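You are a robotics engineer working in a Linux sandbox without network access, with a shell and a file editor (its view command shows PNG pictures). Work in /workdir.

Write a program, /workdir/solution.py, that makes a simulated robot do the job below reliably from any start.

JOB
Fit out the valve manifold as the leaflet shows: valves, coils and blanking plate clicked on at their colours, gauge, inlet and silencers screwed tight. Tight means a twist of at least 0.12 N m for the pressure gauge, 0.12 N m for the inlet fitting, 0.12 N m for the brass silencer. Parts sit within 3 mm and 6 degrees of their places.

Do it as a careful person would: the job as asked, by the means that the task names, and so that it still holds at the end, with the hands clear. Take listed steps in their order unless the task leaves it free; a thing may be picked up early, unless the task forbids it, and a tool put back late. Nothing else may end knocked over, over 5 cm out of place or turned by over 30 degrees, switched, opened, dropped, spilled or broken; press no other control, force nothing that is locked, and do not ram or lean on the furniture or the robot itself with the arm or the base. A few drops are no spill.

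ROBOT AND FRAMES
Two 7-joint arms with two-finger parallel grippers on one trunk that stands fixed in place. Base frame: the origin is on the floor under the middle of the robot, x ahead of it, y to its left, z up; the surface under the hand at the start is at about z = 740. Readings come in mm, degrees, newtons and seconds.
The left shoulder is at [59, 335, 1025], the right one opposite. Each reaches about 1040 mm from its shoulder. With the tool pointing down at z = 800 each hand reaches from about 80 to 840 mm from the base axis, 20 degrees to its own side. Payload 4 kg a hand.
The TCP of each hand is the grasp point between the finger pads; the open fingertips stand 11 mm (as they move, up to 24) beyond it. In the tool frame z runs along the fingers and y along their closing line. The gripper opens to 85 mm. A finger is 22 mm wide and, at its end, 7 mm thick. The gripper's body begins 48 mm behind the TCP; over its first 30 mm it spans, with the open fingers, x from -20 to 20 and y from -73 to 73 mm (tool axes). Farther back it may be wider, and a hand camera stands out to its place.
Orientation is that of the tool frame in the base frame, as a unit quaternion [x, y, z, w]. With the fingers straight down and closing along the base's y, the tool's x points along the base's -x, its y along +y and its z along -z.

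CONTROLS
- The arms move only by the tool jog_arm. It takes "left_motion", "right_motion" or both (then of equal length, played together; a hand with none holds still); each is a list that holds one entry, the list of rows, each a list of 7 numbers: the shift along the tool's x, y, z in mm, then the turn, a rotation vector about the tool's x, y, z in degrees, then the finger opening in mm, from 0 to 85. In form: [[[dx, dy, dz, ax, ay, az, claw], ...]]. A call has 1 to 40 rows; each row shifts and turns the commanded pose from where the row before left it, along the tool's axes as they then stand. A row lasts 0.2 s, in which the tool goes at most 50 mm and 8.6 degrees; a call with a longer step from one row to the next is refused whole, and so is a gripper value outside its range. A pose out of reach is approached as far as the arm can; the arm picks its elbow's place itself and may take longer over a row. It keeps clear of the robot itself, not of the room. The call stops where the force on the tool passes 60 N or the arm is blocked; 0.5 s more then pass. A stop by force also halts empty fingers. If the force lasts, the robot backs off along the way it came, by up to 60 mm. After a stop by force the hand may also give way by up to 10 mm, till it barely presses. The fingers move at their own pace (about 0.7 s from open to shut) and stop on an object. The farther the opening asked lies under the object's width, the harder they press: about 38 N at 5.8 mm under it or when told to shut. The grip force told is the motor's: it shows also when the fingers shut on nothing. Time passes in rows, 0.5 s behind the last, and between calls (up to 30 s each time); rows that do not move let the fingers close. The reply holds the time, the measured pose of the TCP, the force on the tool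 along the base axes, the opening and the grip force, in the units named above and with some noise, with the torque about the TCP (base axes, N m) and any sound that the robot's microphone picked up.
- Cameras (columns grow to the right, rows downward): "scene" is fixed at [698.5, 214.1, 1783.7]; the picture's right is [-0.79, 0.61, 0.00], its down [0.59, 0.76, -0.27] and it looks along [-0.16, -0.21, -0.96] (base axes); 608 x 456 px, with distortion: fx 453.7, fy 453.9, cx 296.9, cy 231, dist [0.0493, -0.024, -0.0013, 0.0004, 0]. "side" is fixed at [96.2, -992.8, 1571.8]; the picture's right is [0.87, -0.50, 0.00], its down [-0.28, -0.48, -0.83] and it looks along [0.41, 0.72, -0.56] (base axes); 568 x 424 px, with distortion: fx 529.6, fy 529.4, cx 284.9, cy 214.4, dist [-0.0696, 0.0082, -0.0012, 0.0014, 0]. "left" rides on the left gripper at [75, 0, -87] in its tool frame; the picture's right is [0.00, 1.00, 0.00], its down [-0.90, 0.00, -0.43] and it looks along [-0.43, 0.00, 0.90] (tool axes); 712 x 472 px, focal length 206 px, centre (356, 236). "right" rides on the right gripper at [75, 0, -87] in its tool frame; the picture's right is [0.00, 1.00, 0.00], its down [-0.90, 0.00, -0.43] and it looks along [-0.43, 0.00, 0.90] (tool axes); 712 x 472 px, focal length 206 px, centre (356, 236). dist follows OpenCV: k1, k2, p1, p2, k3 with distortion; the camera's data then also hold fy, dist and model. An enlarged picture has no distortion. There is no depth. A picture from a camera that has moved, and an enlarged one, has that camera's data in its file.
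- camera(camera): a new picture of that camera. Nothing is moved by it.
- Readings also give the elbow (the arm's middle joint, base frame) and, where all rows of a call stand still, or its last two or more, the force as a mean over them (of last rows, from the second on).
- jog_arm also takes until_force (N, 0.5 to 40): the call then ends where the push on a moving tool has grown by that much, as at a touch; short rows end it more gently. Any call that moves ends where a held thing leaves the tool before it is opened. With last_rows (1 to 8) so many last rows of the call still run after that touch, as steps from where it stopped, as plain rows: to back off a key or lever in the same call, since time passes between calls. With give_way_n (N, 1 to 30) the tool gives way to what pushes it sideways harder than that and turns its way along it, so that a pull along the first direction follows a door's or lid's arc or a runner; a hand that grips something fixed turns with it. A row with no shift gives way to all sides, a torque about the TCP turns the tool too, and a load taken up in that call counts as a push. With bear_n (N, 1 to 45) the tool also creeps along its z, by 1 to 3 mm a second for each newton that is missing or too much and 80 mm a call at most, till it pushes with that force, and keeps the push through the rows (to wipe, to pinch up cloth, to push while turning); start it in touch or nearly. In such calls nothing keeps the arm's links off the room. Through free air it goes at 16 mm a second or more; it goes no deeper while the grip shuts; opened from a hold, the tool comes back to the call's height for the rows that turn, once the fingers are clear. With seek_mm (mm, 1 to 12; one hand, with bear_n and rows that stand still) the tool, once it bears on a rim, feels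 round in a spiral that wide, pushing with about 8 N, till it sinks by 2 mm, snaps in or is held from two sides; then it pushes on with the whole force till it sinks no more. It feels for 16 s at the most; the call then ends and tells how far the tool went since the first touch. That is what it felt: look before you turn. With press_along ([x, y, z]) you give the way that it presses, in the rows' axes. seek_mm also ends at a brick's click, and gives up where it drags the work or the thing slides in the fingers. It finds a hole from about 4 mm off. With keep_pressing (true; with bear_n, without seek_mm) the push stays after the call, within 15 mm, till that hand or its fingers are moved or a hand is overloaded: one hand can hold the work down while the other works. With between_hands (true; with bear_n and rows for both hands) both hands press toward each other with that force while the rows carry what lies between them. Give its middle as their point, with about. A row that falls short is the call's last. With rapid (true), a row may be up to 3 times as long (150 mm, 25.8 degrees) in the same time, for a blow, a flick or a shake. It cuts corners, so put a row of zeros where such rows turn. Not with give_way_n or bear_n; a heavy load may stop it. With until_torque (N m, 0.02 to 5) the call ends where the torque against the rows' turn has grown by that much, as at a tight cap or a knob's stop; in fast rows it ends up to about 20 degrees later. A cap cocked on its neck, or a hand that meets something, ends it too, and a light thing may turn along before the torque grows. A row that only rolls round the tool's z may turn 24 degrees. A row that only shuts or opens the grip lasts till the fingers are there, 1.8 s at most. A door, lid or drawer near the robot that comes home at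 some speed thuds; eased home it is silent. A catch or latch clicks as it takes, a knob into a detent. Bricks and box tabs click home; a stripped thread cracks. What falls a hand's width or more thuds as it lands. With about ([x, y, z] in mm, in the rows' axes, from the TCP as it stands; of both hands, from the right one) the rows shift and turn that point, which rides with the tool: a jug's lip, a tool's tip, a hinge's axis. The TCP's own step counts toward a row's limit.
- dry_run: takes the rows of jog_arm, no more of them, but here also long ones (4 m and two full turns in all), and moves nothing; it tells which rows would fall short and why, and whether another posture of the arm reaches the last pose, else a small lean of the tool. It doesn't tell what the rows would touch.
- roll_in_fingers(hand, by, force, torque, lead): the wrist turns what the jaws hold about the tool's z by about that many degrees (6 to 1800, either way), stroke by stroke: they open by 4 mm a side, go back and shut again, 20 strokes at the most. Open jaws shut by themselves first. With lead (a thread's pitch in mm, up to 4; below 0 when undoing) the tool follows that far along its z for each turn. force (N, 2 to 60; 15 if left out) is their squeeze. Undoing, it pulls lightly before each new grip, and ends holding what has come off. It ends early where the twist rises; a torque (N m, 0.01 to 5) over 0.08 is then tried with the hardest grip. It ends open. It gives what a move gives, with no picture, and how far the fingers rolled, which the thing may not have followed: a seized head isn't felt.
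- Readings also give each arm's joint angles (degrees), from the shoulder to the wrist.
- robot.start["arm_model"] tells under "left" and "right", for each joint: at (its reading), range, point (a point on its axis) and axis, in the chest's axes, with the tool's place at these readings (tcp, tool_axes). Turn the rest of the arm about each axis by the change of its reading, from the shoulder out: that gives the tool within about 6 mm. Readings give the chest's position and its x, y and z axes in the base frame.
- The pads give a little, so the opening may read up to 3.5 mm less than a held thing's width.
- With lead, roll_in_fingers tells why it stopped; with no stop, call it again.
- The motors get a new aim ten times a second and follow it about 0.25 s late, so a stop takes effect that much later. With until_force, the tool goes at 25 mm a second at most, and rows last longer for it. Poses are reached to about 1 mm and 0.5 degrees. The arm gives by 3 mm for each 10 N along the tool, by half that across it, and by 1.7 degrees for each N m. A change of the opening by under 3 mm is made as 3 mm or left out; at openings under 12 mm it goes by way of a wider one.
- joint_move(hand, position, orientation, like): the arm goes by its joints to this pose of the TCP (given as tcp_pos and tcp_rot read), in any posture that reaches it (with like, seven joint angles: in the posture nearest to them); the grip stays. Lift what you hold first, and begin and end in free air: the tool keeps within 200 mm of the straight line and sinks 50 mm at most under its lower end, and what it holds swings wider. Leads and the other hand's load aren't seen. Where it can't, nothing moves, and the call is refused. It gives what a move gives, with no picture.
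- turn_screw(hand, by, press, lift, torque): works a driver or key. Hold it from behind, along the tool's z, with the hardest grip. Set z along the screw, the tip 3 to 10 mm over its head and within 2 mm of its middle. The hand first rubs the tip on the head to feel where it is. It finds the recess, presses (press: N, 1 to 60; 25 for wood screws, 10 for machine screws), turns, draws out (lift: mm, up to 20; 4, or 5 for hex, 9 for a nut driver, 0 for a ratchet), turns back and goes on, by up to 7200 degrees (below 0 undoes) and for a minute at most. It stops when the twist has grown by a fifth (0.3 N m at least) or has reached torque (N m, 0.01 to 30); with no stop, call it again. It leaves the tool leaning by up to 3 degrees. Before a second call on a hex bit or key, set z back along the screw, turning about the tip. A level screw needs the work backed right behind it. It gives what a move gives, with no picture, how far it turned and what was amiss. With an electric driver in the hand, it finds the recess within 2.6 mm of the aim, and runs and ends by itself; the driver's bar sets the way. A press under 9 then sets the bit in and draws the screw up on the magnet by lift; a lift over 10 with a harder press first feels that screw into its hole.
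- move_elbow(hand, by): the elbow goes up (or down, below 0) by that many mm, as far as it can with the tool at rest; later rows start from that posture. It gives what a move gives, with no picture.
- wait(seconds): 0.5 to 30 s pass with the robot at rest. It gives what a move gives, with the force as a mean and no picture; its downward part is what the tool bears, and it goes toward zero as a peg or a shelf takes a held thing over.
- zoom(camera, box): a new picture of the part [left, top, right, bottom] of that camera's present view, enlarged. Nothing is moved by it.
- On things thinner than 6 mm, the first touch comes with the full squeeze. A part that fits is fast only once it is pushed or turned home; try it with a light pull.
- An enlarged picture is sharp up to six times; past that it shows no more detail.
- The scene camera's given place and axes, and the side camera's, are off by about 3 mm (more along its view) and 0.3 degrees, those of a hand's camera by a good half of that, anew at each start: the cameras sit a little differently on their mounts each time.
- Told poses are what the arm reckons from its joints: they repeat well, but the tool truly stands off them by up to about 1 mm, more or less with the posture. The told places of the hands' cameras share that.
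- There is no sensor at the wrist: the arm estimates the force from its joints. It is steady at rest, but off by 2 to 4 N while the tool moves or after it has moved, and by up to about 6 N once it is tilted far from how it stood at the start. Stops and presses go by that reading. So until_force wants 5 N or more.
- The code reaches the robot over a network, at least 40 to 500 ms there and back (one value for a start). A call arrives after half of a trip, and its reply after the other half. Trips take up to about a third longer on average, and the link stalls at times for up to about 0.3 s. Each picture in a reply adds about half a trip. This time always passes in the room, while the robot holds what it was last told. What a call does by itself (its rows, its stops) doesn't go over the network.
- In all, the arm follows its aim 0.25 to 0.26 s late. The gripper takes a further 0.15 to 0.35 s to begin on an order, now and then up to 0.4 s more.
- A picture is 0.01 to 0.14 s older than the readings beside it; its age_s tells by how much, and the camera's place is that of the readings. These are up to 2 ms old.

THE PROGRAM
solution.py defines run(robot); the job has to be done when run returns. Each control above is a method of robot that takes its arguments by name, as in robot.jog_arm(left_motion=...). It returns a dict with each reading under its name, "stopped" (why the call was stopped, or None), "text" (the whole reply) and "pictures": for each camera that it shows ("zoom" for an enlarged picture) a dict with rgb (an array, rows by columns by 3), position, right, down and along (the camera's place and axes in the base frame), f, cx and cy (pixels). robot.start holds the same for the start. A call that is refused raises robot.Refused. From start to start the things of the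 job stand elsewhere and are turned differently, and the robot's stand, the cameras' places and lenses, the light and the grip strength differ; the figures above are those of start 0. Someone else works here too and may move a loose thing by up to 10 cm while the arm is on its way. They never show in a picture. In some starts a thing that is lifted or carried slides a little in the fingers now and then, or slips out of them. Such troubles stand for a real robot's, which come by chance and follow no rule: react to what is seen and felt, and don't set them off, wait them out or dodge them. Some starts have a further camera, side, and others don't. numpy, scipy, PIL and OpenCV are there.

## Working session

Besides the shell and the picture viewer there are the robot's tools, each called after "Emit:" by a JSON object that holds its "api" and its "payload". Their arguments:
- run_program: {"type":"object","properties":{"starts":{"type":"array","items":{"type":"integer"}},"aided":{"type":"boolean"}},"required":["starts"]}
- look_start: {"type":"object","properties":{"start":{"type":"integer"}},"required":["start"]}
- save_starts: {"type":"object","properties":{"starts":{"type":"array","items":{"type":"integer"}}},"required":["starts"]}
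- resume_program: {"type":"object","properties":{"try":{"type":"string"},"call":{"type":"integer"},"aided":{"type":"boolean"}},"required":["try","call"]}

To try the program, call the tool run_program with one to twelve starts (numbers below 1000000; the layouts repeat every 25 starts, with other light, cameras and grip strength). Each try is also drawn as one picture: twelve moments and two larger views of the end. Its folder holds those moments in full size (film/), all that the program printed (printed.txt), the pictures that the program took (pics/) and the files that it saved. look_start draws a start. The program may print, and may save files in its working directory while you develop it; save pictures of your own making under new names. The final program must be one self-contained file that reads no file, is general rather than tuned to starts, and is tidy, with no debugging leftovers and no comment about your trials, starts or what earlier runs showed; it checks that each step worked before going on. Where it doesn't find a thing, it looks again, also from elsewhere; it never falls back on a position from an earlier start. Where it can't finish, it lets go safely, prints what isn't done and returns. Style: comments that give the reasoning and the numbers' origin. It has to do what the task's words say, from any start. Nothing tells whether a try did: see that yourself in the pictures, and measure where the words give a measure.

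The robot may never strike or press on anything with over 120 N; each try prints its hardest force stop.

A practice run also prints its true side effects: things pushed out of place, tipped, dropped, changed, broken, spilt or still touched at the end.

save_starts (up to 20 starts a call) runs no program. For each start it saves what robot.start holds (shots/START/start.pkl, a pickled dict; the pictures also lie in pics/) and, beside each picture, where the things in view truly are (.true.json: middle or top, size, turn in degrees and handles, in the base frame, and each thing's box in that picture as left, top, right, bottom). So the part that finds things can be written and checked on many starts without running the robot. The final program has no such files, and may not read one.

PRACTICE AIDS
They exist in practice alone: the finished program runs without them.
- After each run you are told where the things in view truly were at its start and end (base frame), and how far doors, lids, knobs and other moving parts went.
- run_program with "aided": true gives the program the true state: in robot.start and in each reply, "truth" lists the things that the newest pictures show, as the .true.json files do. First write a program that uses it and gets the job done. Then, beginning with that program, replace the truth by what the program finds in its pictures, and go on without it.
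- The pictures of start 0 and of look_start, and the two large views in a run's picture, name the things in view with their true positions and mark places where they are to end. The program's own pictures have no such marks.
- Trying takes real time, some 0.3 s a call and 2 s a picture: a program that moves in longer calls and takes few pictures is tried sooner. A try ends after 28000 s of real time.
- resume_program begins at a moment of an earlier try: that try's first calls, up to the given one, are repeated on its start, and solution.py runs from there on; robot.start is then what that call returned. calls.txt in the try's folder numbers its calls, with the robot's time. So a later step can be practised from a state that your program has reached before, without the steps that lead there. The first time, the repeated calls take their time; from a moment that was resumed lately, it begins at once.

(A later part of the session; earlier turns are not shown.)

```bash
cd /workdir; cat src/d_arm.py src/e_plan.py
```

```text
# ------------------------------------------------------------------ moving an arm

DOWN = pose(np.c_[-X, Y, -Z])
# The hand camera in the tool frame and its lens, from the robot's data.
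LENS = pose(np.c_[Y, (-0.903, 0, -0.43), (-0.43, 0, 0.903)], (75, 0, -87))
FOCAL, FRAME = 206.0, np.array((712, 472))
UPPER_ARM, FOREARM, WRIST = 421, 314, 310      # lengths between the joints of the arm model
OPEN = 85
# Pressing down, the arm gives 1 mm for 1.35 N and is pushed 0.24 mm outward meanwhile.
STIFFNESS, CREEP = 1.35, 0.24


def ramp(value, easy, limit):
    """A cost that is 0 up to `easy`, 1 at `limit`, and endless beyond."""
    share = np.maximum((value - easy) / (limit - easy), 0)
    return np.where(share > 1, np.inf, share ** 2)


class Arm:
    def __init__(self, robot, side):
        self.robot, self.side = robot, side
        self.outward = Y if side == "left" else -Y
        chest = pose(np.transpose(robot.start["chest axes"]), robot.start["chest position"])
        self.shoulder = apply(chest, robot.start["arm_model"][side]["point"][1])
        self.claw = OPEN
        self.lens_error, self.tint = np.zeros(3), None
        self.clicked = False
        self.read(robot.start)

    def read(self, reply):
        def reading(name):
            return np.array(reply[f"{self.side}_{name}"], float)
        self.pose = pose(Rotation.from_quat(reading("tcp_rot")).as_matrix(), reading("tcp_pos"))
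        self.force, self.elbow, self.width = reading("contact_force"), reading("elbow"), float(reading("width"))
        self.clicked |= "snap" in str(reply.get("heard"))
        return reply

    def wrist_angles(self, tools, elbow=None):
        """Shoulder-to-wrist distance, the wrist's bend, and its roll, which ends at +-175."""
        fingers = tools[..., :3, 2]
        span = tools[..., :3, 3] - WRIST * fingers - self.shoulder
        length = norm(span, axis=-1, keepdims=True)
        if elbow is None:
            # The arm holds its elbow up and about 20 degrees outward.
            ahead, lean = span / length, Z + 0.35 * self.outward
            along = (UPPER_ARM ** 2 - FOREARM ** 2 + length ** 2) / (2 * length)
            aside = unit(lean - ahead * (ahead @ lean)[..., None])
            elbow = self.shoulder + ahead * along + aside * np.sqrt(np.maximum(UPPER_ARM ** 2 - along ** 2, 0))
        forearm = unit(self.shoulder + span - elbow)
        hinge = np.cross(forearm, fingers)
        bend = np.arctan2(norm(hinge, axis=-1), (forearm * fingers).sum(-1))
        roll = np.arctan2((hinge * tools[..., :3, 0]).sum(-1), -(hinge * tools[..., :3, 1]).sum(-1))
        return length[..., 0], np.degrees(bend), np.degrees(roll)

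    def strain(self, tools):
        """How near these poses are to the arm's limits; endless where it can't get there."""
        length, bend, roll = self.wrist_angles(tools)
        wrist_x = tools[..., 0, 3] - WRIST * tools[..., 0, 2]
        return (0.5 * ramp(length, 670, 726) + 0.5 * ramp(-length, -380, -300)
                + 0.5 * ramp(bend, 90, 110) + ramp(-bend, -45, -18)      # a straight wrist may flip
                + 0.6 * ramp(abs(roll), 125, 165) + ramp(-wrist_x, -330, -230))   # clear of the trunk

    def rows(self, poses):
        return [[*step[:3, 3].tolist(), *turn_of(step).tolist(), float(self.claw)]
                for step in (inv(a) @ b for a, b in zip(poses, poses[1:]))]

    def reaches(self, path):
        reply = self.robot.dry_run(**{f"{self.side}_motion": [self.rows([self.pose, *path])]})
        return "row" not in str(reply.get(f"{self.side} hand would fall short"))

    def follow(self, path, pace=45.0, rest=0, **options):
        """Go straight from pose to pose at `pace` mm a row; give the reason if stopped."""
        poses = [self.pose]
        for end in path:
            start = poses[-1]
            distance, angle = gap(start, end)
            count = int(max(distance / pace, angle / 8.0)) + 1      # a row may turn 8.6 degrees
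            poses += [shift((end - start)[:3, 3] * share) @ start @ turn(turn_of(inv(start) @ end) * share)
                      for share in np.arange(1, count + 1) / count]
        rows = self.rows(poses + poses[-1:] * rest)
        for first in range(0, len(rows), 40):
            motion = {f"{self.side}_motion": [rows[first:first + 40]]}
            stopped = self.read(self.robot.jog_arm(**motion, **options))["stopped"]
            if stopped:
                return stopped
        return None

    def nudge(self, by, **options):
        return self.follow([shift(by) @ self.pose], rest=1, **options)

    def settle(self, target, within=0.3):
        """Go to a pose nearby and take out what the arm falls short."""
        for _ in range(3):
            distance, angle = gap(self.pose, target)
            if distance < within and angle < 0.4:
                break
            self.follow([target], pace=15, rest=2)

    def feel_down(self, target):
        """Go to a pose below; stop at a touch. Give how far short the tool ended."""
        for _ in range(2):
            free = self.force
            if not self.follow([target], pace=5, rest=1, until_force=8):
                break
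            # The force reading drifts as the arm moves, so a stop is not always a touch.
            if norm(self.force - free) > 6:
                break
        return self.pose[2, 3] - target[2, 3]

    def grip(self, opening):
        self.claw = min(opening, OPEN)
        self.follow([self.pose])

    def press(self, force, depth, until_click=False):
        """Push down in short steps until the force or depth is reached, then let the push go.

        Gives how far down the tool went.
        """
        start, free, ordered = self.pose[:3, 3], self.force, np.zeros(3)
        inward = unit((self.shoulder - start) * (1, 1, 0))
        for _ in range(20):
            load, sunk = self.force - free, start[2] - self.pose[2, 3]
            if load[2] > force - 1 or sunk > depth - 0.3 or (until_click and self.clicked):
                break
            down = np.clip(min((force - load[2]) / STIFFNESS, depth - sunk), 1.5, 5)
            step = -Z * down
            if -ordered[2] - sunk > 1:      # in touch: keep the push from turning sideways
                step = step + CREEP * down * inward + 0.1 * load * (1, 1, 0)
            ordered += step
            if self.nudge(step):
                return start[2] - self.pose[2, 3]
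        sunk = start[2] - self.pose[2, 3]
        self.nudge(self.pose[:3, 3] - start - ordered)
        return sunk

    def travel(self, target, level, load=None):
        """Rise, cross with hand and load above `level`, and stop over the target."""
        points = np.array([corner for box in hand_boxes(0, OPEN) for corner in product(*box.T)])
        points = points if load is None else np.vstack([points, load])

        def lifted(tool):
            return shift(0, 0, max(level - apply(tool, points)[:, 2].min(), 0)) @ tool

        # An orientation is a lean from straight down and a roll; the roll can go either way round.
        start = self.pose
        leans = [turn_of(swing(-Z, tool[:3, 2])) for tool in (start, target)]
        rolls = [turn_of(inv(turn(lean) @ DOWN) @ tool)[2] for lean, tool in zip(leans, (start, target))]
        wanted = self.wrist_angles(target)[2] - self.wrist_angles(start, self.elbow)[2]
        roll = wanted + (rolls[1] - rolls[0] - wanted + 180) % 360 - 180
        count = int(max(gap(start, target)[0] / 90, abs(roll) / 24, norm(leans[1] - leans[0]) / 16)) + 1

        def route(roll, bow):
            return [lifted(shift(start[:3, 3] * (1 - t) + target[:3, 3] * t)
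                           @ turn(leans[0] * (1 - t) ** bow + leans[1] * t ** bow)
                           @ DOWN @ turn(Z * (rolls[0] + roll * t)))
                    for t in np.linspace(0, 1, count + 1)]

        # With a bow the hand straightens up on the way, which keeps the wrist bent.
        routes = sorted((route(roll, bow) for bow in (1, 2, 3)),
                        key=lambda path: np.minimum(self.strain(np.array(path)), 3).round(1).sum())
        for path in [*routes, route(roll - 360 * np.sign(roll), 2)]:
            if self.reaches([*path, target]):
                stopped = self.follow(path, rest=1)
                if stopped:
                    raise Setback(f"the {self.side} arm was stopped: {stopped}")
                self.settle(path[-1], within=3)
                return
        raise Setback(f"the {self.side} arm can't reach the pose")

    def picture(self, points=None, box=None):
        """An enlarged picture of those points, or of that box of the camera's frame."""
        if box is None:
            local = apply(inv(self.pose @ LENS), points)
            pixels = np.clip(FRAME / 2 + FOCAL * local[:, :2] / np.maximum(local[:, 2:], 1), 0, FRAME)
            # Pictures are sharp up to six times.
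            size = FRAME * np.clip((np.ptp(pixels, axis=0) / FRAME).max(), 1 / 6, 1)
            corner = np.clip((pixels.min(0) + pixels.max(0) - size) / 2, 0, FRAME - size)
            box = np.rint([*corner, *(corner + size)]).astype(int).tolist()
        shot = self.read(self.robot.zoom(camera=self.side, box=list(box)))["pictures"]["zoom"]
        rgb = np.ascontiguousarray(shot["rgb"], np.uint8)
        if self.tint is None:       # the first picture shows mostly the table
            self.tint = np.median(rgb.reshape(-1, 3), axis=0)
        eye = pose(np.c_[shot["right"], shot["down"], shot["along"]],
                   shot["position"] + self.pose[:3, :3] @ self.lens_error)
        return Picture(rgb, eye, shot["f"], np.array((shot["cx"], shot["cy"])) - 0.5, self.tint)

    def calibrate(self):
        """The camera sits a few mm off its told place; the open pads show by how much."""
        self.lens_error = np.zeros(3)
        shape = pads(self.width)
        picture = self.picture(apply(self.pose, shape.corners * 1.15))
        seen, quality = fit(picture, shape, self.pose, (3, 3, 3, 0, 0, 0), axes=self.pose[:3, :3], reach=5)
        self.lens_error = -(inv(self.pose) @ seen)[:3, 3]
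        return quality > 0.45

    def body(self):
        return hand_shape(self.width), self.pose


# ------------------------------------------------------------------ choosing grasps

ROOMY, TIGHT = 16, 8        # by how much the fingers open wider than the part
HOVER = 90                  # about how high over a grasp the hand crosses


def surface(box, spacing):
    grid = np.stack(np.meshgrid(*(np.linspace(low, high, int((high - low) / spacing) + 2)
                                  for low, high in box.T)), -1).reshape(-1, 3)
    return grid[(np.isclose(grid, box[0]) | np.isclose(grid, box[1])).any(1)]


@cache
def hand_points(width, slack):
    """Points on the fingers, close together, and on the rest of the hand, farther apart."""
    boxes = hand_boxes(width, min(width + slack, OPEN))
    fingers = [surface(box, 6) for box in boxes[:4]]
    rest = [surface(box, 18) for box in boxes[4:-1]] + [surface(boxes[-1], 60)]
    return np.float32(np.vstack(fingers)), np.float32(np.vstack(rest))


class Relief:
    """The height of whatever stands on the table, on a 1 mm grid."""
    CORNER, SIZE = np.array((100, -900)), (1000, 1800)

    def __init__(self, table, bodies):
        self.table, self.grown = table, {}
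        self.heights = np.full(self.SIZE, table, np.float32)
        solids = [apply(place, corners) for shape, place in bodies for _, corners in shape.solids]
        for points in sorted(solids, key=lambda points: points[:, 2].max()):
            hull = cv2.convexHull(np.float32(points[:, 1::-1] - self.CORNER[::-1]))[:, 0]
            fill(self.heights, hull, float(points[:, 2].max()))

    def at(self, points, margin=0):
        """The greatest height within `margin` of each point."""
        if margin not in self.grown:
            kernel = cv2.getStructuringElement(cv2.MORPH_ELLIPSE, (2 * margin + 1,) * 2)
            self.grown[margin] = cv2.dilate(self.heights, kernel)
        rows, columns = (np.clip(points[..., k] - np.float32(self.CORNER[k] - 0.5), 0, self.SIZE[k] - 1)
                         .astype(np.int32) for k in (0, 1))
        return self.grown[margin][rows, columns]

    def admits(self, tools, width, slack):
        """Which poses the hand can come down to; nothing overhangs, so the way is free too."""
        fingers, rest = hand_points(width, slack)
        free = np.ones(len(tools), bool)
        for points, margin, headroom in ((fingers, 4 if slack == ROOMY else 2, 0.8), (rest, 9, 4)):
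            for batch in np.array_split(np.nonzero(free)[0], len(tools) // 2000 + 1):
                some = np.float32(tools[batch])
                placed = (some[:, :3, :3] @ points.T + some[:, :3, 3:]).transpose(0, 2, 1)
                free[batch] = (placed[..., 2] > self.at(placed, margin) + headroom).all(1)
        return free

    def free_spots(self, radius):
        """Bare places in front of the robot where a part can be put down: right, middle, left."""
        room = cv2.distanceTransform(np.uint8(self.heights < self.table + 1), cv2.DIST_L2, 5)
        spots = []
        for side in (-200, 0, 200):
            grid = np.array(list(product(range(370, 540, 10), range(side - 90, side + 100, 10))))
            space = room[tuple((grid - self.CORNER).T)]
            best = np.argmax(np.minimum(space, 90) - 0.2 * norm(grid - (450, side), axis=1))
            if space[best] > radius + 10:
                spots.append(np.r_[grid[best], self.table])
        return spots


@cache
def grasps(shape):
    """Every way to hold the part: tool poses in its frame, their widths, and their costs."""
    found = []
    for grip in shape.grips:
        across = np.roll(grip.axis, 1)
        for angle, side, (rank, depth), aside in product(
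                np.arange(0, 360, 7.5), (1, -1), enumerate(grip.depths), (0, 4, -4)):
            y, z = side * grip.axis, turn(grip.axis * angle)[:3, :3] @ across
            tool = pose(np.c_[np.cross(y, z), y, z], grip.point) @ shift(aside, 0, depth - tip(grip.width))
            # No bit of the part may be where the fingers or the palm are.
            local = apply(inv(tool), shape.corners)
            if not any(((local > box[0] + 0.5) & (local < box[1] - 0.5)).all(1).any()
                       for box in hand_boxes(grip.width, grip.width + ROOMY)):
                found.append((tool, grip.width, grip.cost + 0.05 * rank + 0.03 * abs(aside)))
    return tuple(np.array(column) for column in zip(*found))


@dataclass
class Step:
    """One pick and place."""
    arm: Arm
    tool: np.ndarray        # where the tool takes the part
    held: np.ndarray        # the part's pose in the tool frame
    width: float
    slack: float
    target: np.ndarray      # where the part is put
    final: bool             # whether that is its seat


class Planner:
    """Finds the cheapest chain of picks that brings a part from where it lies to its goal.

    A grasp that is free at two poses of the part links them. Each pick costs 1, and awkward or
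    cramped ones more; free spots on the table serve to turn the part or to change hands.
    """

    def __init__(self, arms, relief, shape, goal, shunned):
        self.arms, self.relief, self.shape, self.shunned = arms, relief, shape, shunned
        self.tools, self.widths, self.own_cost = grasps(shape)
        self.goals = self.alike(goal, ROUND if shape.sides > 1 else 1)
        # The last pick decides how true the part goes in: it should be a firm and upright one,
        # with the camera on the upper side, from where it sees both part and seat.
        tools = self.goals[:, None] @ self.tools
        self.finish = (self.costs(self.goals) + self.own_cost
                       + (0.3 * (1 + tools[..., 2, 2]) + 0.5 * np.maximum(-tools[..., 2, 0], 0))[:, None])
        self.stages = self.detour = None

    @staticmethod
    def alike(place, count):
        return np.array([place @ turn(Z * 360 * k / count) for k in range(count)])

    def costs(self, places):
        """The cost of each grasp by each arm with the part at each place; endless if not free."""
        costs = np.full((len(places), len(self.arms), len(self.tools)), np.inf)
        for width in np.unique(self.widths):
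            ups = np.einsum("pi,gij->pgj", places[:, 2, :3], self.tools[:, :3, :3])
            # The jaws close about level, and past 55 degrees of lean the hand meets the table.
            place, grasp = np.nonzero((abs(ups[..., 1]) < 0.35) & (ups[..., 2] < -0.57) & (self.widths == width))
            tools = places[place] @ self.tools[grasp]
            cost = np.array([arm.strain(shift(0, 0, HOVER) @ tools) + arm.strain(tools) / 2 for arm in self.arms])
            cost += 2 * abs(tools[:, 2, 1]) + 0.2 * (1 + tools[:, 2, 2])
            for slack, price in ((TIGHT, np.inf), (ROOMY, 0.25)):
                open_ = np.nonzero(np.isfinite(cost.min(0)))[0]
                cost[:, open_[~self.relief.admits(tools[open_], width, slack)]] += price
            for arm, tool in self.shunned:
                near = (norm(tools[:, :3, 3] - tool[:3, 3], axis=1) < 25) & (
                    np.einsum("nij,ij->n", tools[:, :3, :3], tool[:3, :3]) > 2.7)     # within 30 degrees
                cost[self.arms.index(arm), near] += 0.7
            costs[place, :, grasp] = cost.T
        return costs

    def plan_detours(self):
        rests = self.shape.rests[:len(self.shape.steady)]
        self.stages = np.array([shift(spot) @ turn(Z * yaw) @ rest for spot, rest, yaw in product(
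            self.relief.free_spots(self.shape.radius), rests, range(0, 360, 30))]).reshape(-1, 4, 4)
        costs = self.costs(self.stages)
        onward = self.finish.min(0)
        for _ in range(2):
            worth = 1 + (costs + self.own_cost + onward).min((1, 2))
            self.detour = costs + worth[:, None, None]
            onward = np.minimum(onward, self.detour.min(0, initial=np.inf))

    def first_step(self, place, like=None):
        """The first pick of the best chain; `like` is a step to keep to if it is about as good."""
        places = self.alike(place, self.shape.sides)
        costs = self.costs(places) + self.own_cost
        if like:
            tools = places[:, None] @ self.tools
            near = np.einsum("pgij,ij->pg", tools[..., :3, :3], like.tool[:3, :3]) > 2.9
            costs[:, self.arms.index(like.arm)] -= 0.2 * near
        onward = direct = self.finish.min(0)
        if (costs + direct).min() > 1 and self.stages is None:
            self.plan_detours()
        if self.stages is not None:
            onward = np.minimum(direct, self.detour.min(0, initial=np.inf))
        if not np.isfinite((costs + onward).min()):
            raise Setback("there is no room to take it")
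        variant, arm, grasp = np.unravel_index(np.argmin(costs + onward), costs.shape)
        final = direct[arm, grasp] <= onward[arm, grasp]
        targets, prices = (self.goals, self.finish) if final else (self.stages, self.detour)
        tool, width = places[variant] @ self.tools[grasp], self.widths[grasp]
        slack = ROOMY if self.relief.admits(tool[None], width, ROOMY)[0] else TIGHT
        return Step(self.arms[arm], tool, inv(self.tools[grasp]), width, slack,
                    targets[np.argmin(prices[:, arm, grasp])], final)
```

```bash
cd /workdir; cat src/f_job.py
```

```text
# ------------------------------------------------------------------ the job

TIGHTENING = 0.3            # N m: well over the 0.12 asked, as the arm's torque reading is rough
PITCH = 1.337               # of the G1/4 threads; 4 mm of it are left when a stud stands in its port
CLICK_FORCE = 36            # push fits take up to 30 N
WIDE = (146, 0, 566, 278)   # the part of a hand camera's frame that the open fingers leave free
# Where the TCP goes to look over the table, as (x, y towards the arm's own side).
LOOKOUTS = (((590, 260),), ((470, 150), (620, 450)), ((680, 120), (450, 430)))


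@dataclass(eq=False)
class Part:
    name: str
    shape: Shape
    seat: tuple             # where its foot ends, in the manifold's frame
    entry: float            # how far above that it first meets the manifold or stem
    proud: float            # how far above that it stands before it is fastened
    spanner: tuple = None   # for a screw: the fingertips' height on it, and its width there
    thumb: tuple = None     # for a push fit: where the fingertips press, and the jaws' axis
    base: "Part" = None     # what it sits on, if not on the manifold
    place: np.ndarray = None
    fast: bool = False


def parts_in_order():
    """The leaflet's steps: silencers, inlet, gauge, valves, blanking plate, coils."""
    def screw(name, shape, port, spanner):
        return Part(name, shape, (*PORTS[port], DECK - 9), 9, 4, spanner=spanner)

    colours = ("red", "yellow", "green")
    # On a valve the fingertips straddle its ports and stem.
    valves = [Part(f"{colour} valve", valve(colour), (0, STATIONS[colour], DECK), 8, 1, thumb=((0, 0, 30), Y))
              for colour in colours]
    coils = [Part(f"{colour} coil", coil(colour), (17, STATIONS[colour], DECK + 30), 28, 1,
                  thumb=((0, 0, 26), X), base=base) for colour, base in zip(colours, valves)]
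    return [screw("rear silencer", SILENCER, "rear", (13, 21)), screw("front silencer", SILENCER, "front", (13, 21)),
            screw("inlet fitting", INLET, "inlet", (14, 22)), screw("pressure gauge", GAUGE, "gauge", (24, 40)),
            *valves,
            Part("blanking plate", PLATE, (0, STATIONS["black"], DECK), 8, 1, thumb=((-5, 0, 16), X)),
            *coils]


class Job:
    def __init__(self, robot):
        self.robot = robot
        self.arms = [Arm(robot, "left"), Arm(robot, "right")]
        self.parts = parts_in_order()
        self.table = 740.0          # as told; measured once the manifold is found
        self.manifold = None
        self.fixtures = []          # (shape, pose) of what is fixed to the table
        self.holes = []             # where a stud can stand in a hole
        self.shunned = []           # (arm, tool pose) of tries that went wrong

    # ---- what is where

    def bodies(self, without=None):
        loose = [(part.shape, part.place) for part in self.parts if part is not without and part.place is not None]
        return self.fixtures + loose

    def covers(self, arm, without):
        """What may hide the thing looked at: the hand, and other parts."""
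        return [arm.body(), *self.bodies(without)[len(self.fixtures):]]

    def seat(self, part):
        return self.manifold @ shift(part.seat)

    def level(self):
        """The height at which things are carried: over a valve stem, mounted or not."""
        tops = [apply(part.place, part.shape.corners)[:, 2].max() for part in self.parts if part.place is not None]
        return max([self.table + 58, *tops]) + 15

    def levels_under(self, picture, pixel):
        """The heights on which a thing seen at that pixel could be standing."""
        levels = [self.table]
        for shape, place in self.fixtures[:2]:
            low, high = shape.solids[0][1].min(0), shape.solids[0][1].max(0)
            spot = apply(inv(place), picture.on_level(pixel, self.table + high[2] + 15))
            if (spot[:2] > low[:2] - 5).all() and (spot[:2] < high[:2] + 5).all():
                levels.append(self.table + high[2])
        return levels + [hole[2] for hole in self.holes
                         if norm(picture.on_level(pixel, hole[2] + 25)[:2] - hole[:2]) < 15]

    def recognise(self, arm, shape, near, part=None, expected=None):
        """Take a close picture round that point; give the shape's pose there, or None."""
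        picture = arm.picture(near + (shape.radius + 14) * np.r_[np.eye(3), -np.eye(3)])
        if not picture.shows(near):
            return None
        coarse = picture.shrunk(min(0.9 / picture.scale(near), 1))
        gains, pixel = evidence(coarse, self.bodies(part)), coarse.project(near)
        guesses = sorted((guess for level in self.levels_under(coarse, pixel)
                          for guess in resting_guesses(coarse, gains, shape, pixel, level, 16)),
                         key=lambda guess: -guess[0])
        starts = ([] if expected is None else [expected]) + [place for _, place in guesses[:4]]
        covers = [arm.body()]

        def tried(start, spread):
            place, quality = fit(picture, shape, start, spread, covers)
            return quality + agreement(picture, shape, place, covers), quality, place

        # From afar the camera's own tilt hides the height; a round thing's turn can't be seen.
        score, quality, place = max((tried(start, (5, 5, 0.5, 0, 0, 15)) for start in starts),
                                    key=lambda result: result[0])
        # It may lean on something rather than lie flat.
        leaning = tried(place, (5, 5, 3, 10, 10, 15))
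        if leaning[0] > score + 0.1:
            score, quality, place = leaning
        return place if quality > 0.38 and score > 1.0 else None

    def spot(self, views, shape, part=None):
        """Find the shape in wide pictures, and make sure of it in a close one."""
        candidates = []
        for arm, picture in views:
            gains = evidence(picture, self.bodies(part))
            pixels = blobs(picture, gains[INDEX[shape.key]], 10, 40)
            # Farther out than this lie the neighbours' things and the leaflet.
            local = apply(inv(self.manifold), picture.on_level(pixels, self.table + 15))
            for pixel in pixels[(abs(local[:, 1]) < 570) & (local[:, 0] < 230)][:5]:
                candidates += [(*resting_guesses(picture, gains, shape, pixel, level, shape.radius * 0.8)[0], arm)
                               for level in self.levels_under(picture, pixel)]
        refuted = []
        for score, place, arm in sorted(candidates, key=lambda candidate: -candidate[0]):
            middle = apply(place, shape.middle)
            if score < 300 or len(refuted) == 3:
                break
            if not any(other is arm and norm(middle - point) < 15 for other, point in refuted):
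                found = self.recognise(arm, shape, middle, part)
                if found is not None:
                    return found
                refuted.append((arm, middle))
        return None

    def lookouts(self):
        """Pairs of wide pictures of the table, from one pair of places after the other."""
        for x, y in (spot for spots in LOOKOUTS for spot in spots):
            views = []
            for arm in self.arms:
                self.stand(arm, X * x + arm.outward * y + Z * (self.table + 380))
            for arm in self.arms:
                views.append((arm, arm.picture(box=WIDE)))
            yield views

    def find_fixtures(self):
        for views in self.lookouts():
            if not all([arm.calibrate() for arm in self.arms]):
                continue
            quality, place = max((find_manifold(picture, self.table) for _, picture in views),
                                 key=lambda found: found[0])
            if quality > 0.3:
                break
        else:
            raise Setback("the manifold is not in sight")
        self.manifold = place
        self.table = place[2, 3]
        leaflet = self.find_leaflet(views)
        self.fixtures = [(MANIFOLD, place)]
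        holder = self.spot(views, HOLDER)
        # Each hand measures its end of the manifold from close by.
        fits = []
        for arm in self.arms:
            end = apply(place, arm.outward * 70)
            self.use(arm)
            self.stand(arm, end - X * 30 + Z * 160)
            picture = arm.picture(end + Z * DECK + np.c_[oblong(110, 260), np.zeros(8)])
            fits.append(fit(picture, MANIFOLD, place, (4, 4, 4, 0, 0, 1), [arm.body()]))
        good = [found for found, quality in fits if quality > 0.5] or [place]
        self.manifold = shift(np.mean(good, axis=0)[:3, 3]) @ turn(np.mean(turn_of(np.array(good)), axis=0))
        self.table = self.manifold[2, 3]
        self.fixtures = [(MANIFOLD, self.manifold)]
        self.holes = [apply(self.manifold, (*at, DECK - 5)) for at in PORTS.values()]
        if holder is not None:
            holder[2, 3] = self.table
            self.fixtures.append((HOLDER, holder))
            self.holes += [apply(holder, (*at, 7)) for at in HOLDER_HOLES]
        self.keep_out = leaflet

    def find_leaflet(self, views):
        """A steep ramp that rises from the foot of the white sheet behind the manifold."""
        feet = []
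        for _, picture in views:
            white = np.uint8(picture.suits[INDEX["white"]] > picture.suits[INDEX["table"]] + 0.05)
            rows, columns = np.nonzero(cv2.morphologyEx(white, cv2.MORPH_OPEN, np.ones((3, 81), np.uint8)))
            local = apply(inv(self.manifold), picture.on_level(np.c_[columns, rows], self.table))
            feet += list(local[(local[:, 0] > 100) & (abs(local[:, 1]) < 150), 0])
        if not feet:
            return []
        steps = [solid("white", oblong(600, 900), 0, 25 * (k + 1), (min(feet) + 297 + 8 * k, 0)) for k in range(12)]
        return [(Shape("white", steps), self.manifold)]

    def survey(self, wanted):
        """Find all loose parts anew, looking on from elsewhere until the wanted one is seen."""
        loose = [part for part in self.parts if not part.fast]
        for part in loose:
            part.place = None
        # The big and gaudy ones first: what is found no longer misleads the search for the rest.
        loose.sort(key=lambda part: (part.shape.key in ("black", "blue"), -part.shape.radius))
        for views in self.lookouts():
            for part in loose:
                if part.place is None:
                    part.place = self.spot(views, part.shape, part)
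            if wanted.place is not None:
                return
        raise Setback("it is nowhere in sight")

    def look_at(self, arm, part):
        """Measure the part from where the hand hovers; it may have been moved meanwhile."""
        arm.grip(OPEN)
        part.place = self.recognise(arm, part.shape, apply(part.place, part.shape.middle), part, part.place)
        if part.place is None:
            raise Setback("it is no longer where it was")

    def seated(self, part, above):
        """Whether the part stands in its seat, that far above its final height."""
        error = inv(self.seat(part)) @ part.place
        square = error[2, 2] if part.shape.sides > 1 else min(error[0, 0], error[2, 2])
        return norm(error[:2, 3]) < 3 and abs(error[2, 3] - above) < 3 and square > np.cos(np.radians(6))

    # ---- moving

    def stand(self, arm, place):
        """Bring the empty hand there, pointing down, with the wrist well inside its range."""
        away = place - arm.shoulder
        heading = np.degrees(np.arctan2(away[1], away[0])) + 12 * arm.outward[1]
        target = shift(place) @ turn(Z * heading) @ DOWN
        arm.claw = OPEN if arm.pose[2, 3] > self.level() else arm.claw
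        if gap(arm.pose, target)[0] > 3:
            arm.travel(target, self.level())
        if arm.width < OPEN - 1:
            arm.grip(OPEN)

    def park(self, arm):
        self.stand(arm, X * 400 + arm.outward * 480 + Z * (self.table + 320))

    def use(self, arm):
        for other in self.arms:
            if other is not arm:
                self.park(other)

    def relief(self, part):
        return Relief(self.table, self.bodies(part) + self.keep_out)

    def carry(self, part):
        """Take the part one step on: to its seat, or to a spot from where that can be done."""
        relief = self.relief(part)
        planner = Planner(self.arms, relief, part.shape, shift(0, 0, part.proud) @ self.seat(part), self.shunned)
        step = planner.first_step(part.place)
        try:
            for _ in range(3):
                self.use(step.arm)
                step.arm.travel(step.tool, self.level())
                self.look_at(step.arm, part)
                looked, step = step, planner.first_step(part.place, like=step)
                distance, angle = gap(looked.tool, step.tool)
                if step.arm is looked.arm and distance < 15 and angle < 25:
                    break
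            else:
                raise Setback("it doesn't look the same twice")
            self.pick(part, step)
        except Setback:
            self.shunned.append((step.arm, step.tool))
            raise
        part.place = None
        try:
            (self.insert if step.final else self.put_down)(part, step, relief)
        except Setback:
            self.shunned.append((step.arm, step.target @ inv(step.held)))
            self.let_go(step.arm, step.width, relief)
            raise

    def pick(self, part, step):
        arm = step.arm
        arm.claw = min(step.width + step.slack, OPEN)
        arm.travel(step.tool, self.level())
        if arm.feel_down(step.tool) > 3:
            part.place = None
            raise Setback("the fingers met something on the way down")
        arm.settle(step.tool, within=0.7)
        arm.grip(0)
        # The pads give up to 3.5 mm, and a hexagon may roll from its corners onto its flats.
        if not step.width - 6 < arm.width < step.width + 2.5:
            arm.grip(step.width + step.slack)
            part.place = None
            raise Setback("the fingers did not close on it")

    def look_in_hand(self, part, step, also=()):
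        """Measure how the part sits in the fingers now; give the picture."""
        arm, shape = step.arm, part.shape
        if arm.width < step.width - 6:
            raise Setback("it slipped out of the fingers")
        expected = arm.pose @ step.held
        corners = apply(expected, shape.middle + (shape.corners - shape.middle) * 1.5)
        picture = arm.picture(np.vstack([corners, *also]))
        covers, axes = [arm.body()], arm.pose[:3, :3]

        def tried(start, spread, reach):
            place, quality = fit(picture, shape, start, spread, covers, axes, reach)
            return quality + agreement(picture, shape, place, covers), quality, place

        # The jaws centre and square the part; it can only slide and pivot between the pads.
        score, quality, place = tried(expected, (1, 0.3, 1, 1, 2, 1), 3)
        for drop, pivot in product((0, 5, 10), (0, 15, -15)):
            start = shift(0, 0, -drop) @ arm.pose @ about(Z * 10, turn(Y * pivot)) @ step.held
            slid = tried(start, (4, 0.5, 4, 2, 15, 2), 5)
            if slid[0] > score + 0.06:
                score, quality, place = slid
        if quality < 0.35 or (shape is PLATE and tried(place @ turn(Z * 180), (1, 0.3, 1, 1, 2, 1), 3)[0] > score):
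            raise Setback("it doesn't sit in the fingers as it should")
        step.held = inv(arm.pose) @ place
        return picture

    def tool_for(self, part, step, target):
        """The tool pose that brings the held part to the target; a round one turns least."""
        place = step.arm.pose @ step.held
        if part.shape.sides > 1:
            target = shift(target[:3, 3] - place[:3, 3]) @ about(place[:3, 3], swing(place[:3, 2], target[:3, 2])) @ place
        return target @ inv(step.held)

    def fly(self, part, step):
        step.arm.travel(step.target @ inv(step.held), self.level(), apply(step.held, part.shape.corners))

    def release(self, step, relief):
        arm = step.arm
        roomy = relief.admits(shift(0, 0, 2) @ arm.pose[None], step.width, ROOMY)[0]
        arm.grip(step.width + (ROOMY if roomy else TIGHT))
        arm.nudge(Z * 45, pace=15)

    def put_down(self, part, step, relief):
        arm = step.arm
        self.fly(part, step)
        self.look_in_hand(part, step)
        tool = shift(0, 0, 0.3) @ self.tool_for(part, step, step.target)
        while not relief.admits(shift(0, 0, 0.8) @ tool[None], step.width, TIGHT)[0]:
            tool = shift(0, 0, 1) @ tool
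        arm.follow([shift(0, 0, arm.pose[2, 3] - tool[2, 3]) @ tool])
        if arm.feel_down(tool) > 4:
            raise Setback("something is on the spot where it was to be put")
        part.place = arm.pose @ step.held
        self.release(step, relief)
        # It has dropped and levelled by the little that was left.
        part.place = shift(0, 0, step.target[2, 3] - part.place[2, 3]) @ about(
            part.place[:3, 3], swing(part.place[:3, :3] @ step.target[2, :3], Z)) @ part.place

    def insert(self, part, step, relief):
        arm = step.arm
        base = part.base or Part("manifold", MANIFOLD, (0, 0, 0), 0, 0)
        self.fly(part, step)
        seat = self.seat(part)
        for attempt in range(3):
            # Part and seat are measured in one picture, so the arm's own errors drop out.
            if arm.feel_down(shift(0, 0, part.entry + 22) @ self.tool_for(part, step, seat)) > 3:
                raise Setback("something is over its seat")
            around = seat[:3, 3] + np.c_[oblong(*((80, 30) if part.base else (100, 90))), np.zeros(8)]
            picture = self.look_in_hand(part, step, [around])
            covers = [*self.covers(arm, base), (part.shape, arm.pose @ step.held)]
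            found, quality = fit(picture, base.shape, self.seat(base), (1.5, 1.5, 1, 0, 0, 0.2), covers, reach=3)
            if quality > 0.35:
                seat = found @ shift(np.subtract(part.seat, base.seat))
            tool = self.tool_for(part, step, seat)
            if not relief.admits(shift(0, 0, part.proud + 2) @ tool[None], step.width, TIGHT)[0]:
                raise Setback("held like this it can't be put in")
            arm.settle(shift(0, 0, part.entry + 2.5) @ tool)
            depth = arm.pose[2, 3] - tool[2, 3] - part.proud
            arm.clicked = False
            if arm.press(14, depth + 0.5) > depth - 2:
                break
            arm.nudge(Z * (tool[2, 3] + part.entry + 24 - arm.pose[2, 3]), pace=10)
        else:
            raise Setback("it doesn't go in")
        self.release(step, relief)
        part.place = shift(0, 0, part.proud) @ shift(self.seat(part)[:3, 3] - seat[:3, 3]) @ tool @ step.held

    def let_go(self, arm, width, relief):
        """Set whatever the hand holds down on a bare spot, as it is, and draw back."""
        if arm.claw == 0 and arm.width > 5:
            arm.nudge(Z * max(self.level() + 45 - arm.pose[2, 3], 0), pace=15)
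            for spot in sorted(relief.free_spots(45), key=lambda spot: norm(spot - arm.pose[:3, 3])):
                low = pose(arm.pose[:3, :3], spot + Z * 15)
                try:
                    arm.travel(shift(0, 0, 10) @ low, self.level() + 20)
                except Setback:
                    continue
                arm.feel_down(low)
                break
            else:
                arm.feel_down(shift(0, 0, self.table + 15 - arm.pose[2, 3]) @ arm.pose)
            arm.nudge(Z * 1.5)
        arm.grip(max(arm.width, width) + ROOMY)
        arm.nudge(Z * 45, pace=15)

    # ---- fastening

    def fasten(self, part):
        """Look at the part from above, then screw it tight or press it home."""
        def easiest(place):
            point, opening, axis = (((0, 0, part.spanner[0]), part.spanner[1], Y) if part.spanner
                                    else (part.thumb[0], 13, part.thumb[1]))
            upright = about(place[:3, 3], swing(place[:3, 2], Z)) @ place if part.spanner else pose(
                self.manifold[:3, :3], place[:3, 3])
            turns = range(0, 360, 60 if part.spanner else 180)
            tools = [upright @ shift(point) @ turn(Z * angle) @ pose(np.c_[np.cross(axis, -Z), axis, -Z])
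                     @ shift(0, 0, -tip(opening)) for angle in turns]
            return min(product(self.arms, tools), key=lambda option: (
                option[0].strain(shift(0, 0, 50) @ option[1]) + gap(option[0].pose, option[1])[1] / 1000
                + norm(option[0].shoulder - place[:3, 3]) / 2000))

        arm, tool = easiest(part.place)
        self.use(arm)
        arm.travel(tool, self.level())
        self.look_at(arm, part)
        if not self.seated(part, part.proud):
            raise Setback("it is not in its seat")
        arm, tool = easiest(part.place)
        (self.screw if part.spanner else self.click)(arm, part, tool)
        part.fast = True

    def screw(self, arm, part, tool):
        arm.claw = part.spanner[1] + 12
        arm.travel(tool, self.level())
        if arm.feel_down(tool) > 3:
            raise Setback("the fingers met something on the way down")
        arm.settle(tool)
        for _ in range(2):
            reply = arm.read(self.robot.roll_in_fingers(hand=arm.side, by=1800, force=15, torque=TIGHTENING,
                                                        lead=PITCH))
            if reply["stopped"]:
                break
        arm.claw = part.spanner[1] + 12
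        arm.nudge(Z * 45, pace=15)
        part.place = shift(0, 0, -part.proud) @ part.place
        if "torque asked" not in str(reply["stopped"]):
            raise Setback("it did not come tight")

    def click(self, arm, part, tool):
        arm.claw = 13
        arm.travel(tool, self.level())
        above = shift(0, 0, 4) @ tool
        arm.feel_down(above)
        arm.settle(above, within=0.5)
        arm.clicked = False
        arm.press(CLICK_FORCE, 10, until_click=True)
        arm.nudge(Z * 45, pace=15)
        if not arm.clicked:
            raise Setback("it did not click")
        part.place = self.seat(part)

    # ---- the whole

    def mount(self, part):
        self.shunned = []
        for _ in range(12):
            try:
                if part.place is None:
                    self.survey(part)
                if self.seated(part, part.proud):
                    self.fasten(part)
                    print(f"{part.name}: done")
                    return
                self.carry(part)
            except Setback as setback:
                print(f"{part.name}: {setback}")

    def run(self):
        self.find_fixtures()
        for part in self.parts:
            if not part.fast and (part.base is None or part.base.fast):
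                self.mount(part)
        for arm in self.arms:
            self.park(arm)


def run(robot):
    job = Job(robot)
    job.run()
    missing = [part.name for part in job.parts if not part.fast]
    print("Not done: " + ", ".join(missing) if missing else "The manifold is fitted out.")
```

```bash
cd /workdir; cat dev/core.py dev/data.py dev/t5.py dev/mont.py; ls runs | tail -35; ls shots; cat shots/0/pics/*scene*.true.json | head -c 2500; ls shots/0/pics
```

```text
import sys,glob
src=''.join(open(f).read() for f in sorted(glob.glob('/workdir/src/[a-e]_*.py')))
exec(compile(src,'core','exec'))
np.set_printoptions(precision=2,suppress=True,linewidth=200)
def mkpic(c,tint,off=np.zeros(3)):
    eye=pose(np.column_stack([c['right'],c['down'],c['along']]),c['position']+(c['T'][:3,:3]@off if c.get('T') is not None else 0))
    return Picture(c['rgb'],eye,c['f'],np.array([c['cx'],c['cy']])-0.5,tint)
def overlay(pic,bodies,k=1):
    im=cv2.resize(pic.rgb,None,fx=k,fy=k,interpolation=cv2.INTER_CUBIC).copy()
    for sh,pl in bodies:
        P,N,i,o=edge_points(pic,sh,pl,np.zeros(pic.rgb.shape[:2],np.uint8))
        for p in pic.project(P): cv2.circle(im,tuple(np.rint(((p+0.5)*k-0.5)*8).astype(int).tolist()),6,(255,0,255),-1,cv2.LINE_AA,3)
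    return im
def tile(ims,cols,out='/workdir/v/a.png',k=1):
    h=max(i.shape[0] for i in ims); w=max(i.shape[1] for i in ims); rows=-(-len(ims)//cols)
    W=np.zeros((rows*h,cols*w,3),np.uint8)
    for n,i in enumerate(ims): W[n//cols*h:n//cols*h+i.shape[0],n%cols*w:n%cols*w+i.shape[1]]=i
    if k!=1: W=cv2.resize(W,None,fx=k,fy=k,interpolation=cv2.INTER_AREA)
    cv2.imwrite(out,W[...,::-1])
def shape_of(name):
    w=name.split()
    if w[-1]=='valve': return valve(w[0])
    if w[-1]=='coil': return coil(w[0])
    return {'brass silencer':SILENCER,'inlet fitting':INLET,'pressure gauge':GAUGE,'blanking plate':PLATE}.get(name)
import pickle,glob
def logs():
    out={}
    for d in ['runs/011_start0']+sorted(glob.glob('/workdir/runs/012_start*')):
        out[int(d.split('start')[1])]=pickle.load(open(('/workdir/'+d if d[0]!='/' else d)+'/log.pkl','rb'))
    return out
import sys; sys.path.insert(0,'/workdir/dev')
from core import *
from data import logs
import pickle,time
L=logs(); F=pickle.load(open('/workdir/v/fits.pkl','rb'))
exec(open('/workdir/src/f_job.py').read())
class R: start=pickle.load(open('/workdir/shots/0/start.pkl','rb'))
MAN={0:(617,-70),1:(567,-20),2:(617,-120),3:(617,-20),4:(617,-70),5:(617,-20),7:(617,-120),8:(567,-20),9:(617,-120)}
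def lean(T): return '%2.0f%s'%(np.degrees(np.arccos(min(1,-T[2,2]))),'^' if T[2,0]>0.1 else 'v' if T[2,0]<-0.1 else ' ')
for n in map(int,sys.argv[1:]):
    J=Job(R); J.manifold=shift(*MAN[n],740); J.fixtures=[(MANIFOLD,J.manifold),(HOLDER,J.manifold@shift(-20,300,0))]
    J.keep_out=[(Shape("white",[solid("white", oblong(600, 900), 0, 25 * (k + 1), (235 + 297 + 8 * k, 0)) for k in range(12)]),J.manifold)]
    fits=[(k.split('_')[1],pl) for m,k,pl,*_ in F if m==n]
    for p in J.parts:
        i=[i for i,(k,pl) in enumerate(fits) if k==p.name or ('silencer' in k and 'silencer' in p.name)][0]; p.place=fits.pop(i)[1]
    t0=time.time()
    for p in J.parts:
        line='%d %-14s'%(n,p.name)
        for _ in range(4):
            try:
                pl=Planner(J.arms,J.relief(p),p.shape,shift(0,0,p.proud)@J.seat(p),[]); s=pl.first_step(p.place)
            except Setback as e: line+=' FAIL'; break
            T2=s.target@inv(s.held); i=np.argmin(abs(pl.tools-inv(s.held)).sum((1,2)))
            line+=' | %s w%.0f+%d c%.2f %s>%s st %.1f,%.1f'%(s.arm.side[0],s.width,s.slack,pl.own_cost[i],lean(s.tool),lean(T2),s.arm.strain(shift(0,0,90)@s.tool),s.arm.strain(shift(0,0,90)@T2))
            p.place=s.target
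            if s.final: break
            line+=' @%d,%d'%tuple(s.target[:2,3])
        p.place=J.seat(p); print(line)
    print('time',time.time()-t0)
import sys
from PIL import Image, ImageDraw
def mont(out,files,cols=3,scale=1.0,rot=0):
    ims=[Image.open(f).convert('RGB') for f in files]
    w=max(i.width for i in ims); h=max(i.height for i in ims); w=int(w*scale); h=int(h*scale)
    rows=(len(ims)+cols-1)//cols
    W=Image.new('RGB',(cols*w,rows*h))
    for i,im in enumerate(ims):
        im=im.resize((int(im.width*scale),int(im.height*scale)),Image.LANCZOS)
        if rot: im=im.rotate(rot)
        ImageDraw.Draw(im).text((3,3),files[i].split('/')[-1],fill=(255,0,255))
        W.paste(im,((i%cols)*w,(i//cols)*h))
    W.save(out)
if __name__=='__main__':
    mont(sys.argv[1],sys.argv[5:],int(sys.argv[2]),float(sys.argv[3]),int(sys.argv[4]))
002_start0
003_start0
004_start0
005_start0
006_start0
007_start0
008_start0
009_start0
010_start0
011_start0
011_start1
011_start10
011_start11
011_start2
011_start3
011_start4
011_start5
011_start6
011_start7
011_start8
011_start9
012_start1
012_start2
012_start3
012_start4
012_start5
012_start7
012_start8
012_start9
0
1
10
11
12
2
3
4
5
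6
7
8
9
{"time_s": 0.0, "things": [{"name": "inlet fitting", "centre": [432.0, -21.0, 751.0], "size": [22.0, 25.0, 33.0], "yaw": -83.0, "tilt": 90, "foot_top_z": [740.0, 762.0], "box": [318, 202, 333, 216]}, {"name": "pressure gauge", "centre": [676.0, 354.0, 759.0], "size": [40.0, 40.0, 39.0], "yaw": -153.0, "tilt": 0, "foot_top_z": [740.0, 779.0], "box": [338, 399, 357, 421]}, {"name": "brass silencer", "centre": [564.0, 297.0, 750.0], "size": [21.0, 24.0, 43.0], "yaw": -23.0, "tilt": 98, "foot_top_z": [737.0, 763.0], "box": [359, 346, 380, 359]}, {"name": "brass silencer", "centre": [605.0, 150.0, 750.0], "size": [21.0, 24.0, 43.0], "yaw": -73.0, "tilt": 93, "foot_top_z": [734.0, 767.0], "box": [305, 301, 321, 320]}, {"name": "red valve", "centre": [723.0, -58.0, 751.0], "size": [22.0, 64.0, 58.0], "yaw": 90.0, "tilt": 90, "foot_top_z": [740.0, 762.0], "box": [198, 251, 227, 285]}, {"name": "yellow valve", "centre": [750.0, -290.0, 751.0], "size": [22.0, 64.0, 58.0], "yaw": -101.0, "tilt": 90, "foot_top_z": [740.0, 762.0], "box": [140, 188, 171, 220]}, {"name": "green valve", "centre": [773.0, 123.0, 751.0], "size": [22.0, 64.0, 58.0], "yaw": 113.0, "tilt": 90, "foot_top_z": [740.0, 762.0], "box": [228, 330, 256, 363]}, {"name": "blanking plate", "centre": [773.0, -187.0, 748.0], "size": [22.0, 64.0, 16.0], "yaw": 133.0, "tilt": 0, "foot_top_z": [740.0, 756.0], "box": [160, 226, 177, 255]}, {"name": "red coil", "centre": [652.0, -306.0, 753.0], "size": [24.0, 24.0, 26.0], "yaw": 173.0, "tilt": 0, "foot_top_z": [740.0, 766.0], "box": [176, 168, 189, 181]}, {"name": "yellow coil", "centre": [519.0, -240.0, 753.0], "size": [24.0, 24.0, 26.0], "yaw": 19.0, "tilt": 0, "foot_top_z": [740.0, 766.0], "box": [237, 156, 248, 169]}, {"name": "green coil", "centre": [625.0, -366.0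, 753.0], "size": [24.0, 24.0, 26.0], "yaw": -122.0, "tilt": 0, "foot_top_z": [740.0, 766.0], "box": [172, 143, 184, 156]}, {"name": "rod end", "centre": [547.0, 515.0, 748.0], "size": [18.0, 18.0, 17.0], "yaw": -90.0, "tilt": 0, "foot_top_z": [740.0, 757.0], "box": [439, 430, 449, 440]}, {"name": "rod end", "centre": [617.0, 515.0, 748.0], "size": [18.0, 18.0, 17.0], "yaw": -90.0, "tilt": 0, "foot_top_z": [740.0, 757.0], "box": [413, 452, 424, 463]}]}000_left.json
000_left.png
000_left.true.json
000_right.json
000_right.png
000_right.true.json
000_scene.json
000_scene.png
000_scene.true.json
000_side.json
000_side.png
000_side.true.json
```

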